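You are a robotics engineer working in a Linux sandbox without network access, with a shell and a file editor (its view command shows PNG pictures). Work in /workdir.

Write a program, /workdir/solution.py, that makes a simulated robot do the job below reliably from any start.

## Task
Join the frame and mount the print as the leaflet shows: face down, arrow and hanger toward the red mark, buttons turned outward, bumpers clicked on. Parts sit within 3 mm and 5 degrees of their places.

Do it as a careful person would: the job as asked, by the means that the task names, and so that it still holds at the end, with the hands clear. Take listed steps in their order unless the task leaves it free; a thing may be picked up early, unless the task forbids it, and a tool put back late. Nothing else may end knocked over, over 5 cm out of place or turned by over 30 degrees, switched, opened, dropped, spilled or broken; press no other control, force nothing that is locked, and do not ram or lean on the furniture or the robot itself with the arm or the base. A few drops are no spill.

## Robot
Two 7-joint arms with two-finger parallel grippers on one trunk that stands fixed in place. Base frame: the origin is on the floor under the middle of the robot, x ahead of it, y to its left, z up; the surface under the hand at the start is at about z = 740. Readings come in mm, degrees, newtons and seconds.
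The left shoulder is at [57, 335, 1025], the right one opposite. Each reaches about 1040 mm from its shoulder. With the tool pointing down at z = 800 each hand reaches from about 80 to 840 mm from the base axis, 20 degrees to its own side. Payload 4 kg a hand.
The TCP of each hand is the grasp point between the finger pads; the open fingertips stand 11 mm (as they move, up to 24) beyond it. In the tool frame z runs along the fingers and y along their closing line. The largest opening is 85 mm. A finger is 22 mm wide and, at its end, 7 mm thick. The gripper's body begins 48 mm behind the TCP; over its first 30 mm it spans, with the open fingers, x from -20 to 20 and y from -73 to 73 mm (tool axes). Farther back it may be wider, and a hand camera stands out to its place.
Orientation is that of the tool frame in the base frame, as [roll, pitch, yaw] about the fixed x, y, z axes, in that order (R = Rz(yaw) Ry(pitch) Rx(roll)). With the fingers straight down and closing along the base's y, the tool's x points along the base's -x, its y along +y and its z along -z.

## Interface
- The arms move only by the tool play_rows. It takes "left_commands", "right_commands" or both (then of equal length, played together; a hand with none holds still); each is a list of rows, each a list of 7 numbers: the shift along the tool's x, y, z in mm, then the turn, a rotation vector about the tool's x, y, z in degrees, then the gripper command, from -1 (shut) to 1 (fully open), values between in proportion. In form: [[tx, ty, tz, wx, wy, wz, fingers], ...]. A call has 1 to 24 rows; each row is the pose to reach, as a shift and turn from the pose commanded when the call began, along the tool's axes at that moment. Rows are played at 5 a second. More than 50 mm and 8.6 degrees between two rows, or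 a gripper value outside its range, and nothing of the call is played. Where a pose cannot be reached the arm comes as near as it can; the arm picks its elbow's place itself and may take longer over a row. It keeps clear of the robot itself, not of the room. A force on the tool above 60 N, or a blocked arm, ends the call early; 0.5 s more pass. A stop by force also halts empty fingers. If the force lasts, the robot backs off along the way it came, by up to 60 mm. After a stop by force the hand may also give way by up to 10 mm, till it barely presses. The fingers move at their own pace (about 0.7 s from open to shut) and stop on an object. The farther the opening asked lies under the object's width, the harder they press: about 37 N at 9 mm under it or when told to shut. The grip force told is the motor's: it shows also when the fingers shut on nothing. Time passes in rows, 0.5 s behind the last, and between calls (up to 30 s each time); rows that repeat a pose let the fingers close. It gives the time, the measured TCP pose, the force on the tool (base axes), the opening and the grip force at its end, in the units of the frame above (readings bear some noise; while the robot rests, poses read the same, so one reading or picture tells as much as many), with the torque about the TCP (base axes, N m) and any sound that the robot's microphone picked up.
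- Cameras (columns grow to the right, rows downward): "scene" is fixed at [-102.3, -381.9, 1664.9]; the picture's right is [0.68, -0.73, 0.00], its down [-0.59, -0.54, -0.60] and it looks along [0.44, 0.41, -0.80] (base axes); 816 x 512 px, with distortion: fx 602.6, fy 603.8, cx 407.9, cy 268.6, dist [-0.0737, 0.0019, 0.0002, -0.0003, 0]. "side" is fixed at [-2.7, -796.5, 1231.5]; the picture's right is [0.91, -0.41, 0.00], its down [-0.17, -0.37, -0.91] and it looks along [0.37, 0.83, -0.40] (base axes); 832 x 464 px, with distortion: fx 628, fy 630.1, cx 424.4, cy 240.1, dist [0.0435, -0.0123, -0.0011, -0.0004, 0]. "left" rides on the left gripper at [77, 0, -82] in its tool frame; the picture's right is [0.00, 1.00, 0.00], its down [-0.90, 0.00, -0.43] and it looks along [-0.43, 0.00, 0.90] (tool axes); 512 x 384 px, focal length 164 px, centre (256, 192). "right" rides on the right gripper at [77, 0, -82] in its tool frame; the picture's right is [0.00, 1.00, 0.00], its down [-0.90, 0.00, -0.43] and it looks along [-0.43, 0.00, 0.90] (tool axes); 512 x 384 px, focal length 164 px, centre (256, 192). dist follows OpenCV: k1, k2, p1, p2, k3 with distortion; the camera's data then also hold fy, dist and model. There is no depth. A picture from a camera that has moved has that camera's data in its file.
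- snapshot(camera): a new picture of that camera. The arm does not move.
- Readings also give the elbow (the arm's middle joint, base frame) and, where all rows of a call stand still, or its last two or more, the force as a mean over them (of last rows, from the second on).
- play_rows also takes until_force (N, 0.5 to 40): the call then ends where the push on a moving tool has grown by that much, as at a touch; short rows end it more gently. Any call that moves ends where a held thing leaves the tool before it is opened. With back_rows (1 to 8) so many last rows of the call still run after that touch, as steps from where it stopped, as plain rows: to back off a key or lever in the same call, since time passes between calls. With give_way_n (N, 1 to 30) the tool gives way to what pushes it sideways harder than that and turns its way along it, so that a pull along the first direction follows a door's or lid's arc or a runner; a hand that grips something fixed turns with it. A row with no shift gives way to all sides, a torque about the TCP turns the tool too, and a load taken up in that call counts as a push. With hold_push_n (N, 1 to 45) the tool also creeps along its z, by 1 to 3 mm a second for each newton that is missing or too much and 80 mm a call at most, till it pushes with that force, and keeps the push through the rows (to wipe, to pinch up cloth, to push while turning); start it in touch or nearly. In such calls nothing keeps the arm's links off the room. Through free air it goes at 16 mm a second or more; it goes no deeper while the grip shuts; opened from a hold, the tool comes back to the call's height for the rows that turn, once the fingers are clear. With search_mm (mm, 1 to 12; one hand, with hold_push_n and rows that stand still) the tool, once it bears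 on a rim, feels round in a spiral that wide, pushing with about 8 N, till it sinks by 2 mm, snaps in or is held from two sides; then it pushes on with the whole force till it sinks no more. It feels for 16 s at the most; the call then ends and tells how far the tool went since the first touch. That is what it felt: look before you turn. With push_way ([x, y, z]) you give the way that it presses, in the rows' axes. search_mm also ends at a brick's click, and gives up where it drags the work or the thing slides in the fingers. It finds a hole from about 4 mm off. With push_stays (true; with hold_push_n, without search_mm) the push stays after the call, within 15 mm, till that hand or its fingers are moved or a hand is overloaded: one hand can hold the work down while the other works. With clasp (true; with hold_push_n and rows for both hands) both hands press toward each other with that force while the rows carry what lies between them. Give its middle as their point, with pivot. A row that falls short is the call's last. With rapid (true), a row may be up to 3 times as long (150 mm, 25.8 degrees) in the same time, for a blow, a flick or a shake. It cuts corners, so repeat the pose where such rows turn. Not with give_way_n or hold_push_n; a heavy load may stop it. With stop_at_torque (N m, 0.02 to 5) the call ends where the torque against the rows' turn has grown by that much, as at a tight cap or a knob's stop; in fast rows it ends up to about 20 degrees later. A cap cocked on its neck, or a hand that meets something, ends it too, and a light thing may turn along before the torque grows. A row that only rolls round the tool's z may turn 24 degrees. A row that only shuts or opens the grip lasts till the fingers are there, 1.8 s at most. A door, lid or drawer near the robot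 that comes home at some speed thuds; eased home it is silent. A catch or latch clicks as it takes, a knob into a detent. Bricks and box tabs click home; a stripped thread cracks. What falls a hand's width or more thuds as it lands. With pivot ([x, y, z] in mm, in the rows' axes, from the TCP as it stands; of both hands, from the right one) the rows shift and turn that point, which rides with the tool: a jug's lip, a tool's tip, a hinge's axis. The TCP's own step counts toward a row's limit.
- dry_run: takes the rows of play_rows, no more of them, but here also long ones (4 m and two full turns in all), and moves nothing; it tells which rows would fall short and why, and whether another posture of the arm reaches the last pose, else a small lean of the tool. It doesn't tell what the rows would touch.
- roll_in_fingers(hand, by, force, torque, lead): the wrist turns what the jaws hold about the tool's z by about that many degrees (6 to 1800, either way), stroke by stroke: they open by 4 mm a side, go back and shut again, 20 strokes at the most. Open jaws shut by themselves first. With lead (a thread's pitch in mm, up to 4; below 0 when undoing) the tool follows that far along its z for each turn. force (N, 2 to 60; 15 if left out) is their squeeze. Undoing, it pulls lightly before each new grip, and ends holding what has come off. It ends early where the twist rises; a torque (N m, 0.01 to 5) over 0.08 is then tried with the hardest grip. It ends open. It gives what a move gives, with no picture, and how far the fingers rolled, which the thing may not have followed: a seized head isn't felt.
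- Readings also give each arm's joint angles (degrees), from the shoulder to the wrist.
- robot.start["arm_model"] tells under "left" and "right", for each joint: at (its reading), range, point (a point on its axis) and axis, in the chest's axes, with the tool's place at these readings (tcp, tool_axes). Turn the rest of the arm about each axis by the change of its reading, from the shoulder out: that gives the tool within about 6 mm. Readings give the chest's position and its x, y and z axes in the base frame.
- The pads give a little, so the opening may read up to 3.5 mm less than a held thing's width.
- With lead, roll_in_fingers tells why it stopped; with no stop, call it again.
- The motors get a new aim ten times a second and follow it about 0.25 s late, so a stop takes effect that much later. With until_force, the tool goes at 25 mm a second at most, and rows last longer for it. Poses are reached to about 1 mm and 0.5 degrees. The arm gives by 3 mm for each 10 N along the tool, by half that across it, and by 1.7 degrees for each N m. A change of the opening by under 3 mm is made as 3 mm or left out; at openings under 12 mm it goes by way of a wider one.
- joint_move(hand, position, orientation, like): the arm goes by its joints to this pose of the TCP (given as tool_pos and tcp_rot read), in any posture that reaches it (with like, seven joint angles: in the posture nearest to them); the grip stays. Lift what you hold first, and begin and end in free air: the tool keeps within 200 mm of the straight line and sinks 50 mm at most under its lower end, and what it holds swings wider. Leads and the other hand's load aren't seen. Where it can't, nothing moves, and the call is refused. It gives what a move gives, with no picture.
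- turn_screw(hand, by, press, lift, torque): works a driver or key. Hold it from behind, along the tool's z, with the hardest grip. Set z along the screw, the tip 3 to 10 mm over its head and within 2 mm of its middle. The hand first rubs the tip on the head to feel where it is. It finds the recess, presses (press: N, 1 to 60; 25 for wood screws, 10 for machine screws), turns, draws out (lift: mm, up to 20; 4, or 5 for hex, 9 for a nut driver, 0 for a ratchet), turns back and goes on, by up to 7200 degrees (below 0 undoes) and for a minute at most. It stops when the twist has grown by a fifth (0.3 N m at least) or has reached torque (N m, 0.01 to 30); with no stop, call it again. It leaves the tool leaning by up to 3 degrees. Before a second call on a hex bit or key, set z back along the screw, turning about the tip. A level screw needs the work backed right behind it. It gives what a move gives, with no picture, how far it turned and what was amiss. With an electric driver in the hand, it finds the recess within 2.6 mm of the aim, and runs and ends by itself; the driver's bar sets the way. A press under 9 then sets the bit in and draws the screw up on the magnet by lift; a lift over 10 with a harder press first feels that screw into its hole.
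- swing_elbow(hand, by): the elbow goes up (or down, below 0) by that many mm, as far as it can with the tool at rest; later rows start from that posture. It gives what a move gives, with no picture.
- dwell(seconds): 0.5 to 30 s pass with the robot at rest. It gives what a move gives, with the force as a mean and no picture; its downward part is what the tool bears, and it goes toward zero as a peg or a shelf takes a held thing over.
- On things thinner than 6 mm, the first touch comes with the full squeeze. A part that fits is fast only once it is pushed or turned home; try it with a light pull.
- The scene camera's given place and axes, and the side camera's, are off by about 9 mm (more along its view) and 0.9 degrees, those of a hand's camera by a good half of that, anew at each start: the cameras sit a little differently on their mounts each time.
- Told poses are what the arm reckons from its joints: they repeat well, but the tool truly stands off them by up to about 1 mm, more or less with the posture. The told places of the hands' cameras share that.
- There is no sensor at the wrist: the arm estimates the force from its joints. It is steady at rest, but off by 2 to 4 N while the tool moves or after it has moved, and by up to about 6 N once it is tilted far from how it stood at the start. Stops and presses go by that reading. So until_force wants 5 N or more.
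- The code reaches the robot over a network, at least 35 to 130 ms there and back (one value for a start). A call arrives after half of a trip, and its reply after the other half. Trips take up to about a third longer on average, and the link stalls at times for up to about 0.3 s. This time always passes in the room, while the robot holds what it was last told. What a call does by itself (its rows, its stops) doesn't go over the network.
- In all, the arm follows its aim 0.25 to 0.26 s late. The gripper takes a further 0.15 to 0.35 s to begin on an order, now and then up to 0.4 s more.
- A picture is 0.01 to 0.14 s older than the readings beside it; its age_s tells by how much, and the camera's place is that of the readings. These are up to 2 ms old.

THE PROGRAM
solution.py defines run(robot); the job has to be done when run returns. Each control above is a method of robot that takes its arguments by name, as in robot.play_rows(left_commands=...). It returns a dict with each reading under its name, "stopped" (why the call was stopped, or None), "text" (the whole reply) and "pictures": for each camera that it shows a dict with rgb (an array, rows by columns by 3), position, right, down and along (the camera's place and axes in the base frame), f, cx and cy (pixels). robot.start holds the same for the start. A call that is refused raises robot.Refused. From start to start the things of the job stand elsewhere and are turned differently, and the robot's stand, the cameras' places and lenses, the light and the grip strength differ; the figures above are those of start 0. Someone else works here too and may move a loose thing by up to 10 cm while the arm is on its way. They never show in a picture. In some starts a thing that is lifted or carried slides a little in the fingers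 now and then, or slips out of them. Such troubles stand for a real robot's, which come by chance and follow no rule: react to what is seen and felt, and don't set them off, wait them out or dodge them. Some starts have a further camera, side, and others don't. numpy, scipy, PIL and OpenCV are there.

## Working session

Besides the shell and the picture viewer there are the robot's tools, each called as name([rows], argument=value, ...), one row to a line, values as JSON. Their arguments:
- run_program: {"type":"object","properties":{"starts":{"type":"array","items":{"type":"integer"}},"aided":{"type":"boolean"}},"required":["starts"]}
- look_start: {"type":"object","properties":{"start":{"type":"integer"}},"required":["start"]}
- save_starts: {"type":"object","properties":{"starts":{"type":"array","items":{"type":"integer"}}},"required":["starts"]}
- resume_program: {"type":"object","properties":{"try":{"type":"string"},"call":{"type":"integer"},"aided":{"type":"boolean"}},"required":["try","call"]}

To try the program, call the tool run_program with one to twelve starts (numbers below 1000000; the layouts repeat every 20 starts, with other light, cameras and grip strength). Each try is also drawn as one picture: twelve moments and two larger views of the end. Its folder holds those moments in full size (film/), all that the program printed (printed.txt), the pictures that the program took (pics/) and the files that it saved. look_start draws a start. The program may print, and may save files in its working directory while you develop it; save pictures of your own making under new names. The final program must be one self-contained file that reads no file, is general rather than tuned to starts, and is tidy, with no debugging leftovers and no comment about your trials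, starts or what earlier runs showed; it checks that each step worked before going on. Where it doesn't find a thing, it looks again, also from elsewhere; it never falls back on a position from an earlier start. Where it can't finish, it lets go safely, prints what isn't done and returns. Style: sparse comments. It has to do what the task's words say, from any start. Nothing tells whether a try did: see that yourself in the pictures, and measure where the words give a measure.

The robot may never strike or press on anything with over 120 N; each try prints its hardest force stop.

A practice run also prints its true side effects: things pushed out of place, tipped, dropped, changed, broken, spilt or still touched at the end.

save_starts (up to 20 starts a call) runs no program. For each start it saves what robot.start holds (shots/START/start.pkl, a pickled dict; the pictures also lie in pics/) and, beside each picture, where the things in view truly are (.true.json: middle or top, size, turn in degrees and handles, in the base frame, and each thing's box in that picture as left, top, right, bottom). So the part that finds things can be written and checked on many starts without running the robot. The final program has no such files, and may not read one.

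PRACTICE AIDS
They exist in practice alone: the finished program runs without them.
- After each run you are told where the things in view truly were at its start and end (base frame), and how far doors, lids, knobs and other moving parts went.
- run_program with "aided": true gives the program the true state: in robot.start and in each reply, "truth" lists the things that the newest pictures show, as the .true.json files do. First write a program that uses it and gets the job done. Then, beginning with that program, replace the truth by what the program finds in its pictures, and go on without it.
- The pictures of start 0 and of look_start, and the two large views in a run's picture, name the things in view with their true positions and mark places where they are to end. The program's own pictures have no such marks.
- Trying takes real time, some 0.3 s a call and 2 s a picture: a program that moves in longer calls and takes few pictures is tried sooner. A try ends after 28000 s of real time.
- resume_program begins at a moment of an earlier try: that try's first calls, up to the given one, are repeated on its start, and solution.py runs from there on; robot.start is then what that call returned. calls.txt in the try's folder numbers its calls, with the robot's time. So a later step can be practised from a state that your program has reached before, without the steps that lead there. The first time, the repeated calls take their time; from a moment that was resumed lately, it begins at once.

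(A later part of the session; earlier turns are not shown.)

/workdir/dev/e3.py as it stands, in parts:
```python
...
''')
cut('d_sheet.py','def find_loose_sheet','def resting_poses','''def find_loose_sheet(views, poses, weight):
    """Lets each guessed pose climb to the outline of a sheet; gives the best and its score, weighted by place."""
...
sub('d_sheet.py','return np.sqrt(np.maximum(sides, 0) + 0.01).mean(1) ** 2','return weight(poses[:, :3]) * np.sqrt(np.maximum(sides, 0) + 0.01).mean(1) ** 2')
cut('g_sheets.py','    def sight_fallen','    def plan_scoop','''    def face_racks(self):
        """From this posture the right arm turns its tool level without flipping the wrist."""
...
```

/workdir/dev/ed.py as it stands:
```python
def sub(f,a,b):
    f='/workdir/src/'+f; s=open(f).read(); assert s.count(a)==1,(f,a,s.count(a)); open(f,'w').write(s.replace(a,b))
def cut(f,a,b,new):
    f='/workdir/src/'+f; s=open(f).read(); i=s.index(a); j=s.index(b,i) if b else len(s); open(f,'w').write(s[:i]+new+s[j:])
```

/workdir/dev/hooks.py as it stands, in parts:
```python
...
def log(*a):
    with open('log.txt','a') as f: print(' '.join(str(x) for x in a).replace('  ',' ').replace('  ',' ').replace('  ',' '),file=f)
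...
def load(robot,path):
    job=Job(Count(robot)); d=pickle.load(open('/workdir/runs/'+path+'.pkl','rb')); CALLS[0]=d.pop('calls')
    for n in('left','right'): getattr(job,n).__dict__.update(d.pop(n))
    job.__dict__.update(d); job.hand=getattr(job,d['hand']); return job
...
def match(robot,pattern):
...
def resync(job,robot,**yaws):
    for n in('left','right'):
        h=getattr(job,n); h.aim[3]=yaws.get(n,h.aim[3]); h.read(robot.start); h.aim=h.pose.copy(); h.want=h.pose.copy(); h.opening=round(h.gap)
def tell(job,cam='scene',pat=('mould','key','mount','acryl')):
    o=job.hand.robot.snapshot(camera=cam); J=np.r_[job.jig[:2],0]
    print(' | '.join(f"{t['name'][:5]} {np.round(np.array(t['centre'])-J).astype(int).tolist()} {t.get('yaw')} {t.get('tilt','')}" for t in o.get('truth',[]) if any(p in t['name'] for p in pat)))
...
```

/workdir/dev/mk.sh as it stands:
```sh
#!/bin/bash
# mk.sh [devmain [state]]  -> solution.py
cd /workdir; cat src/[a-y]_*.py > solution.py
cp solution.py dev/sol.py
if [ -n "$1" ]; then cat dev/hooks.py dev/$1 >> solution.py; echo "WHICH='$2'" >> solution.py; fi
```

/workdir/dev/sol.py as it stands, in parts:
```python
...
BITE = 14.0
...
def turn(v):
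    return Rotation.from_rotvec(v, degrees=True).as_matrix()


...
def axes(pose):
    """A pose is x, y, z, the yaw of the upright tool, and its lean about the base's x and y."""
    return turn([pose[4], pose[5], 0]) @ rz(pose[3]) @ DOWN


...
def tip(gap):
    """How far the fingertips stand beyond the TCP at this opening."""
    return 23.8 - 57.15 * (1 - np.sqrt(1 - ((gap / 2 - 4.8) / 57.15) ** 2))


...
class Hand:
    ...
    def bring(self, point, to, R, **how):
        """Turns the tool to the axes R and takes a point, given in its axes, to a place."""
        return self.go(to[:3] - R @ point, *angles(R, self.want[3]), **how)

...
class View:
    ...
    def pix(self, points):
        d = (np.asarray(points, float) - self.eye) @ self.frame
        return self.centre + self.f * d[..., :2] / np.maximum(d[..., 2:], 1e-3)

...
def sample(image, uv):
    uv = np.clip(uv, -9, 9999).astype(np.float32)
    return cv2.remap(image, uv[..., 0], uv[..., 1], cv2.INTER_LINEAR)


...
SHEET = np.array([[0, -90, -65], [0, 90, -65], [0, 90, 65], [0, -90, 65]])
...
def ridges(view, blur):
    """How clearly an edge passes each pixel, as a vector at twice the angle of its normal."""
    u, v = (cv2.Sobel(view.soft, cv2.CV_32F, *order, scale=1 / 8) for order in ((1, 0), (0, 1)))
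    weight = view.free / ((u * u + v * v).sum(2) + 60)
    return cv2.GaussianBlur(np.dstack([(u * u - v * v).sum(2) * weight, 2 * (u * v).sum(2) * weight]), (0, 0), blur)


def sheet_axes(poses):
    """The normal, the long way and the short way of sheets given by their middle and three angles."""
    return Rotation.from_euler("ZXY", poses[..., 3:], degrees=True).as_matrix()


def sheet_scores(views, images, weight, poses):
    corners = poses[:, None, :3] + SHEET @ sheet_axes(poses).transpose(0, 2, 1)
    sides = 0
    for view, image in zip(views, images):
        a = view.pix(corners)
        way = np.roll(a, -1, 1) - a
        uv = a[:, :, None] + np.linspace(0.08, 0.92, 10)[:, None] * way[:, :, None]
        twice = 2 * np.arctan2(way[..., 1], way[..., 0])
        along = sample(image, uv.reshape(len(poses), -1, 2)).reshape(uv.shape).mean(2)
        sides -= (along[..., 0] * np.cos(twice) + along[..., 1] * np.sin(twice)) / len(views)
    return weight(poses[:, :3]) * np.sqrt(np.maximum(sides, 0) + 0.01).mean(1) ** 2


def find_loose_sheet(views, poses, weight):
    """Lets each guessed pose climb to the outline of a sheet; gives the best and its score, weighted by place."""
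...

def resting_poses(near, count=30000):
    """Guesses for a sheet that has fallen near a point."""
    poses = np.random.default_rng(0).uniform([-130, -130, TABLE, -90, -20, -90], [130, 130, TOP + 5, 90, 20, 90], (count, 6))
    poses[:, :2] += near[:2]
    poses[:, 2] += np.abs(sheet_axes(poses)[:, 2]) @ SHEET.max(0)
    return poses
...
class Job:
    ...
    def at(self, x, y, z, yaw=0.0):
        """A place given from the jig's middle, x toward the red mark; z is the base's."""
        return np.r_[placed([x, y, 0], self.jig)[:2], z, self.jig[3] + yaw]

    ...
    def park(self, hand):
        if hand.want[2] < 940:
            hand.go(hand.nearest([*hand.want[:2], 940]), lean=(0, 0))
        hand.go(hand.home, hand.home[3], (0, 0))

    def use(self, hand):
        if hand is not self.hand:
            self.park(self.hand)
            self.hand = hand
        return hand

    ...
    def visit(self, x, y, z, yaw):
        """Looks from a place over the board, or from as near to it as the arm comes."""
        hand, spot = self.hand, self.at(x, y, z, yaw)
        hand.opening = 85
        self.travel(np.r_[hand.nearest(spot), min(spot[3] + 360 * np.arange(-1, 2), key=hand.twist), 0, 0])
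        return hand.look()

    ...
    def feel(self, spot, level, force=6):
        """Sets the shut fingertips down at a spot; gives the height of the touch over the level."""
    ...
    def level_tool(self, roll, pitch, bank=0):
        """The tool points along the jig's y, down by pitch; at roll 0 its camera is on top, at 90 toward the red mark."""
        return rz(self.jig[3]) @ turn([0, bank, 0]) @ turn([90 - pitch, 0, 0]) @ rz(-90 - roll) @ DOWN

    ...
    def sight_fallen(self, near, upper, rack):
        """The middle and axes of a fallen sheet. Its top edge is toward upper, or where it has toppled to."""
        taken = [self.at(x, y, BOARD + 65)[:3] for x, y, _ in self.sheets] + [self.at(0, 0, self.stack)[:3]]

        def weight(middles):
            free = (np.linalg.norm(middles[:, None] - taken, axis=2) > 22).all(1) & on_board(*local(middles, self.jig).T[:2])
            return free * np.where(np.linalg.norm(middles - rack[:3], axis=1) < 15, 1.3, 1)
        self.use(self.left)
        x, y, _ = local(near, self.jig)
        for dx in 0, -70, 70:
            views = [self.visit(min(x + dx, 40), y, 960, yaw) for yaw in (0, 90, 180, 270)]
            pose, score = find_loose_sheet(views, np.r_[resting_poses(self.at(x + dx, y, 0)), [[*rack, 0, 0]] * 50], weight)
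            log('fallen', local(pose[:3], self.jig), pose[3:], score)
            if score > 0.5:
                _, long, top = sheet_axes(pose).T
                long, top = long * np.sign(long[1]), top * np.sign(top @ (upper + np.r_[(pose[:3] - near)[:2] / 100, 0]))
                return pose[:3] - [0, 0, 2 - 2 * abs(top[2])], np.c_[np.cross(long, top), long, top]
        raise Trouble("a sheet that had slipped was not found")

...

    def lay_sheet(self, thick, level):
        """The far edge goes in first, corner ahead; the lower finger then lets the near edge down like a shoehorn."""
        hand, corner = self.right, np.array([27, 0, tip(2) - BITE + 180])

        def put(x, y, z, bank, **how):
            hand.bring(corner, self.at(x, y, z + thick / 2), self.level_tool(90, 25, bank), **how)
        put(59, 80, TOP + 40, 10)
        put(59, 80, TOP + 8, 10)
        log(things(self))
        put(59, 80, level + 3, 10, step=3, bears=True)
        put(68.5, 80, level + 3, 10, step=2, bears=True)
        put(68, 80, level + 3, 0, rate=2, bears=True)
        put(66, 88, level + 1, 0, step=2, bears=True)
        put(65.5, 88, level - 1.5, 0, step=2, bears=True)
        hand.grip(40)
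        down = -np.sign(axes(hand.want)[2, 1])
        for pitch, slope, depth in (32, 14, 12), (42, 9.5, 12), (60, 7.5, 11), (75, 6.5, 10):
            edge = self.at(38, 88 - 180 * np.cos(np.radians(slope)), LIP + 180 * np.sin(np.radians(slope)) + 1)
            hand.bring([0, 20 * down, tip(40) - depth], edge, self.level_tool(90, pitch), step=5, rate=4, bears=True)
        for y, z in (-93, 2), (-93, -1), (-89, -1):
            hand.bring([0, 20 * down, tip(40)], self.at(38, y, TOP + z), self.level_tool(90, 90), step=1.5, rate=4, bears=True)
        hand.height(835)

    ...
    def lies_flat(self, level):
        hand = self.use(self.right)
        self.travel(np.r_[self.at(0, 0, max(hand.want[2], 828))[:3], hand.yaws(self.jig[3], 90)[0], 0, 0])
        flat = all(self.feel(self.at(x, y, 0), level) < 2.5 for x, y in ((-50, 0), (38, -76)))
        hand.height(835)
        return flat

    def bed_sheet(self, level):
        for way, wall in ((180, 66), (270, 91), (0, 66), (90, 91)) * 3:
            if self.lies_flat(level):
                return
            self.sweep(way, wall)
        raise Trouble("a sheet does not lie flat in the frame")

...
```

```bash
cd /workdir/dev && cat > e70.py <<'E'
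from ed import *
cut('d_sheet.py','def sheet_scores(','def resting_poses','''def loose_corners(poses):
    return poses[:, None, :3] + SHEET @ sheet_axes(poses).transpose(0, 2, 1)


def held_corners(holds):
    """In the tool's axes, for sheets given by the x and z of their middle and their turn about the closing line."""
    x, z, skew = holds.T
    return np.c_[x, 0 * x, z][:, None] + SHEET[:, [2, 0, 1]] @ turn(np.outer(-skew, [0, 1, 0]))


def outline_scores(views, images, corners):
    sides = 0
    for view, image in zip(views, images):
        a = view.pix(corners)
        way = np.roll(a, -1, 1) - a
        uv = a[:, :, None] + np.linspace(0.08, 0.92, 10)[:, None] * way[:, :, None]
        twice = 2 * np.arctan2(way[..., 1], way[..., 0])
        along = sample(image, uv.reshape(len(corners), -1, 2)).reshape(uv.shape).mean(2)
        sides -= (along[..., 0] * np.cos(twice) + along[..., 1] * np.sin(twice)) / len(views)
    return np.sqrt(np.maximum(sides, 0) + 0.01).mean(1) ** 2


def trace_sheet(views, poses, corners, strides, weight):
    """Lets each guessed pose climb to the outline of a sheet; gives the best and its weighted score."""
    def score(poses):
        return weight(poses) * outline_scores(views, images, corners(poses))

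    rng = np.random.default_rng(0)
    for blur, count in (5, 1500), (3, 500), (1.5, 120), (0.6, 30):
        images = [ridges(view, blur) for view in views]
        poses = poses[np.argsort(-score(poses))[:count]]
        best = score(poses)
        for _ in range(30000 // count + 25):
            tries = poses + rng.normal(size=poses.shape) * rng.uniform(0, blur, (len(poses), 1)) * strides
            scores = score(tries)
            poses[scores > best], best = tries[scores > best], np.maximum(scores, best)
    return poses[best.argmax()], best.max()


def find_held_sheet(views, pose):
    """How a sheet sits in the fingers of a hand at this pose, and the score."""
    def pinched(holds):
        x, z, skew = holds.T
        pad = np.einsum("nji,nj->ni", turn(np.outer(skew, [0, 1, 0])), np.c_[-x, 0 * x, tip(2) - z])
        return (np.abs(pad[:, 0]) < 78) & (np.abs(pad[:, 2] + 70) < 24)

    guesses = np.random.default_rng(0).uniform([-130, 40, -40], [70, 140, 40], (6000, 3))
    return trace_sheet(views, guesses, lambda holds: pose[:3] + held_corners(holds) @ axes(pose).T, [2, 2, 1.3], pinched)


''')
sub('g_sheets.py','''        def weight(middles):
            free =''','''        def weight(poses):
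            middles = poses[:, :3]
            free =''')
sub('g_sheets.py','''            pose, score = find_loose_sheet(views, np.r_[resting_poses(self.at(x + dx, y, 0)), [[*rack, 0, 0]] * 50], weight)
''','''            guesses = np.r_[resting_poses(self.at(x + dx, y, 0)), [[*rack, 0, 0]] * 50]
            pose, score = trace_sheet(views, guesses, loose_corners, [2, 2, 2, 1.3, 1.3, 1.8], weight)
''')
sub('g_sheets.py','''    def lay_sheet(self, thick, level):
        """The far edge goes in first, corner ahead; the lower finger then lets the near edge down like a shoehorn."""
        hand, corner = self.right, np.array([27, 0, tip(2) - BITE + 180])

        def put(x, y, z, bank, **how):
            hand.bring(corner, self.at(x, y, z + thick / 2), self.level_tool(90, 25, bank), **how)
''','''    def held_sheet(self):
        """The left camera sees whether the sheet has slid in the right hand; gives how it sits there."""
        self.hand, taken = self.left, np.array([-38, tip(2) - BITE + 90, 0])
        views = [self.visit(x, 70, 1000, yaw) for x, yaw in ((45, 0), (-60, 180))]
        self.use(self.right)
        seen, score = find_held_sheet(views, self.right.pose)
        log('held sheet', seen - taken, score, self.right.pose.tolist())
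        return seen if score > 0.45 and (np.abs(seen - taken) > [2.5, 2.5, 1]).any() else taken

    def lay_sheet(self, thick, level):
        """The far edge goes in first, corner ahead; the lower finger then lets the near edge down like a shoehorn."""
        hand, hold = self.right, self.held_sheet()
        corner = held_corners(hold[None])[0, 2]

        def put(x, y, z, bank, **how):
            hand.bring(corner, self.at(x, y, z + thick / 2), self.level_tool(90, 25, bank) @ turn([0, -hold[2], 0]), **how)
''')
sub('g_sheets.py','all(self.feel(self.at(x, y, 0), level) < 2.5 for','all(-1.4 < self.feel(self.at(x, y, 0), level) < 1.4 for')
E
python3 e70.py && cat > t13.py <<'E'
def run(robot):
    job=match(robot,'063_start108/state_6') if 0 else load(robot,'063_start108/state_6'); resync(job,robot,left=90,right=-180); job.right.opening=0
    job.sheets.pop(0); tell(job,pat=('mount',))
    job.lay_sheet(2,job.stack); tell(job,pat=('mount',))
    job.bed_sheet(job.stack+2); job.park(job.hand); tell(job,pat=('mount',))
    print([l for l in open('log.txt') if l.startswith(('held','felt','sweep'))])
E
./mk.sh t13.py; python3 -c "
from sol import *
print(held_corners(np.array([[-38,100,0.],[-38,100,10]])), np.array([-38,0,100])+turn([0,10,0])@[65,0,90])"
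```

```text
[[[-1.03000000e+02  0.00000000e+00  1.00000000e+01]
  [-1.03000000e+02  0.00000000e+00  1.90000000e+02]
  [ 2.70000000e+01  0.00000000e+00  1.90000000e+02]
  [ 2.70000000e+01  0.00000000e+00  1.00000000e+01]]

 [[-1.17640840e+02  0.00000000e+00  2.26544338e+01]
  [-8.63841680e+01  0.00000000e+00  1.99919829e+02]
  [ 4.16408399e+01  0.00000000e+00  1.77345566e+02]
  [ 1.03841680e+01  0.00000000e+00  8.01706806e-02]]] [ 41.64083994   0.         177.34556622]
```

resume_program(try="063_start108", call=483, aided=true)

```text
start 108: the program ran to its end; ended at 763 s after 42 calls; force stops 0; side effects: none; picture: runs/065_start108/film.png
truly, at the start (base frame, mm): long moulding middle [565.0, -150.0, 761.0], turned -90.0 degrees; long moulding middle [405.0, -150.0, 761.0], turned -90.0 degrees; short moulding middle [486.0, -156.0, 761.0], turned 77.0 degrees; short moulding middle [314.0, -216.0, 761.0], turned 105.0 degrees; butterfly key middle [323.0, 254.0, 758.0], turned 88.0 degrees; butterfly key middle [375.0, 308.0, 758.0], turned -27.0 degrees; butterfly key middle [335.0, 56.0, 758.0], turned -3.0 degrees; butterfly key middle [309.0, 210.0, 758.0], turned -162.0 degrees; acrylic sheet middle [302.0, 445.0, 817.0], turned -90.0 degrees; large window mount middle [388.0, 445.0, 817.0], turned -90.0 degrees; river print middle [473.0, 445.0, 817.0], turned 90.0 degrees; buttoned back middle [557.0, 445.0, 817.0], turned -90.0 degrees; wall bumper middle [343.0, -9.0, 757.0], turned 177.0 degrees; wall bumper middle [328.0, 88.0, 757.0], turned -87.0 degrees; upper right frame button middle [554.0, 403.0, 871.0], turned to -0.0 degrees (shut 90.0, open 0.0); right frame button middle [555.0, 366.0, 815.0], turned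 to 0.0 degrees (shut 90.0, open 0.0)
truly, at the end (base frame, mm): long moulding middle [390.0, 150.0, 771.0], turned -90.0 degrees; long moulding middle [545.0, 150.0, 771.0], turned 90.0 degrees; short moulding middle [468.0, 48.0, 771.0], turned 0.0 degrees; short moulding middle [468.0, 253.0, 771.0], turned 180.0 degrees; butterfly key middle [549.0, 44.0, 775.0], turned 45.0 degrees; butterfly key middle [387.0, 44.0, 775.0], turned -41.0 degrees; butterfly key middle [549.0, 256.0, 775.0], turned -45.0 degrees; butterfly key middle [387.0, 256.0, 775.0], turned -133.0 degrees; acrylic sheet middle [466.0, 152.0, 768.0], turned -90.0 degrees; large window mount middle [467.0, 152.0, 770.0], turned -90.0 degrees; river print middle [472.0, 445.0, 817.0], turned 90.0 degrees; buttoned back middle [557.0, 445.0, 817.0], turned -90.0 degrees; wall bumper middle [343.0, -9.0, 757.0], turned 177.0 degrees; wall bumper middle [328.0, 88.0, 757.0], turned -87.0 degrees; upper right frame button middle [552.0, 403.0, 871.0], turned to 0.0 degrees (shut 90.0, open 0.0); upper left frame button middle [552.0, 483.0, 871.0], turned to -0.0 degrees (shut 90.0, open 0.0)
truly, parts that move: upper right frame button turns from 90 (shut) to 0 (open) degrees: -0 at the start, -0 to -0 on the way, 0 at the end; right frame button turns from 90 (shut) to 0 (open) degrees: 0 at the start, 0 to 0 on the way, 0 at the end; upper left frame button turns from 90 (shut) to 0 (open) degrees: -0 at the start, -0 to -0 on the way, -0 at the end
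large [-31, 12, 906] -90.0 15
large [-1, 0, 770] -90.0 0
large [0, 1, 770] -90.0 0
['held sheet [-32.44 -3.78 0.24] 0.8382458060029812 [505.7, 71.6, 929.298068448368, -179.97687144786414, 75.09983986747383, 0.1659502779953753]\n', 'felt -0.8999999999999773\n', 'felt -0.5\n']
```

```bash
cd /workdir && dev/mk.sh none.py
```

```text
(no output)
```

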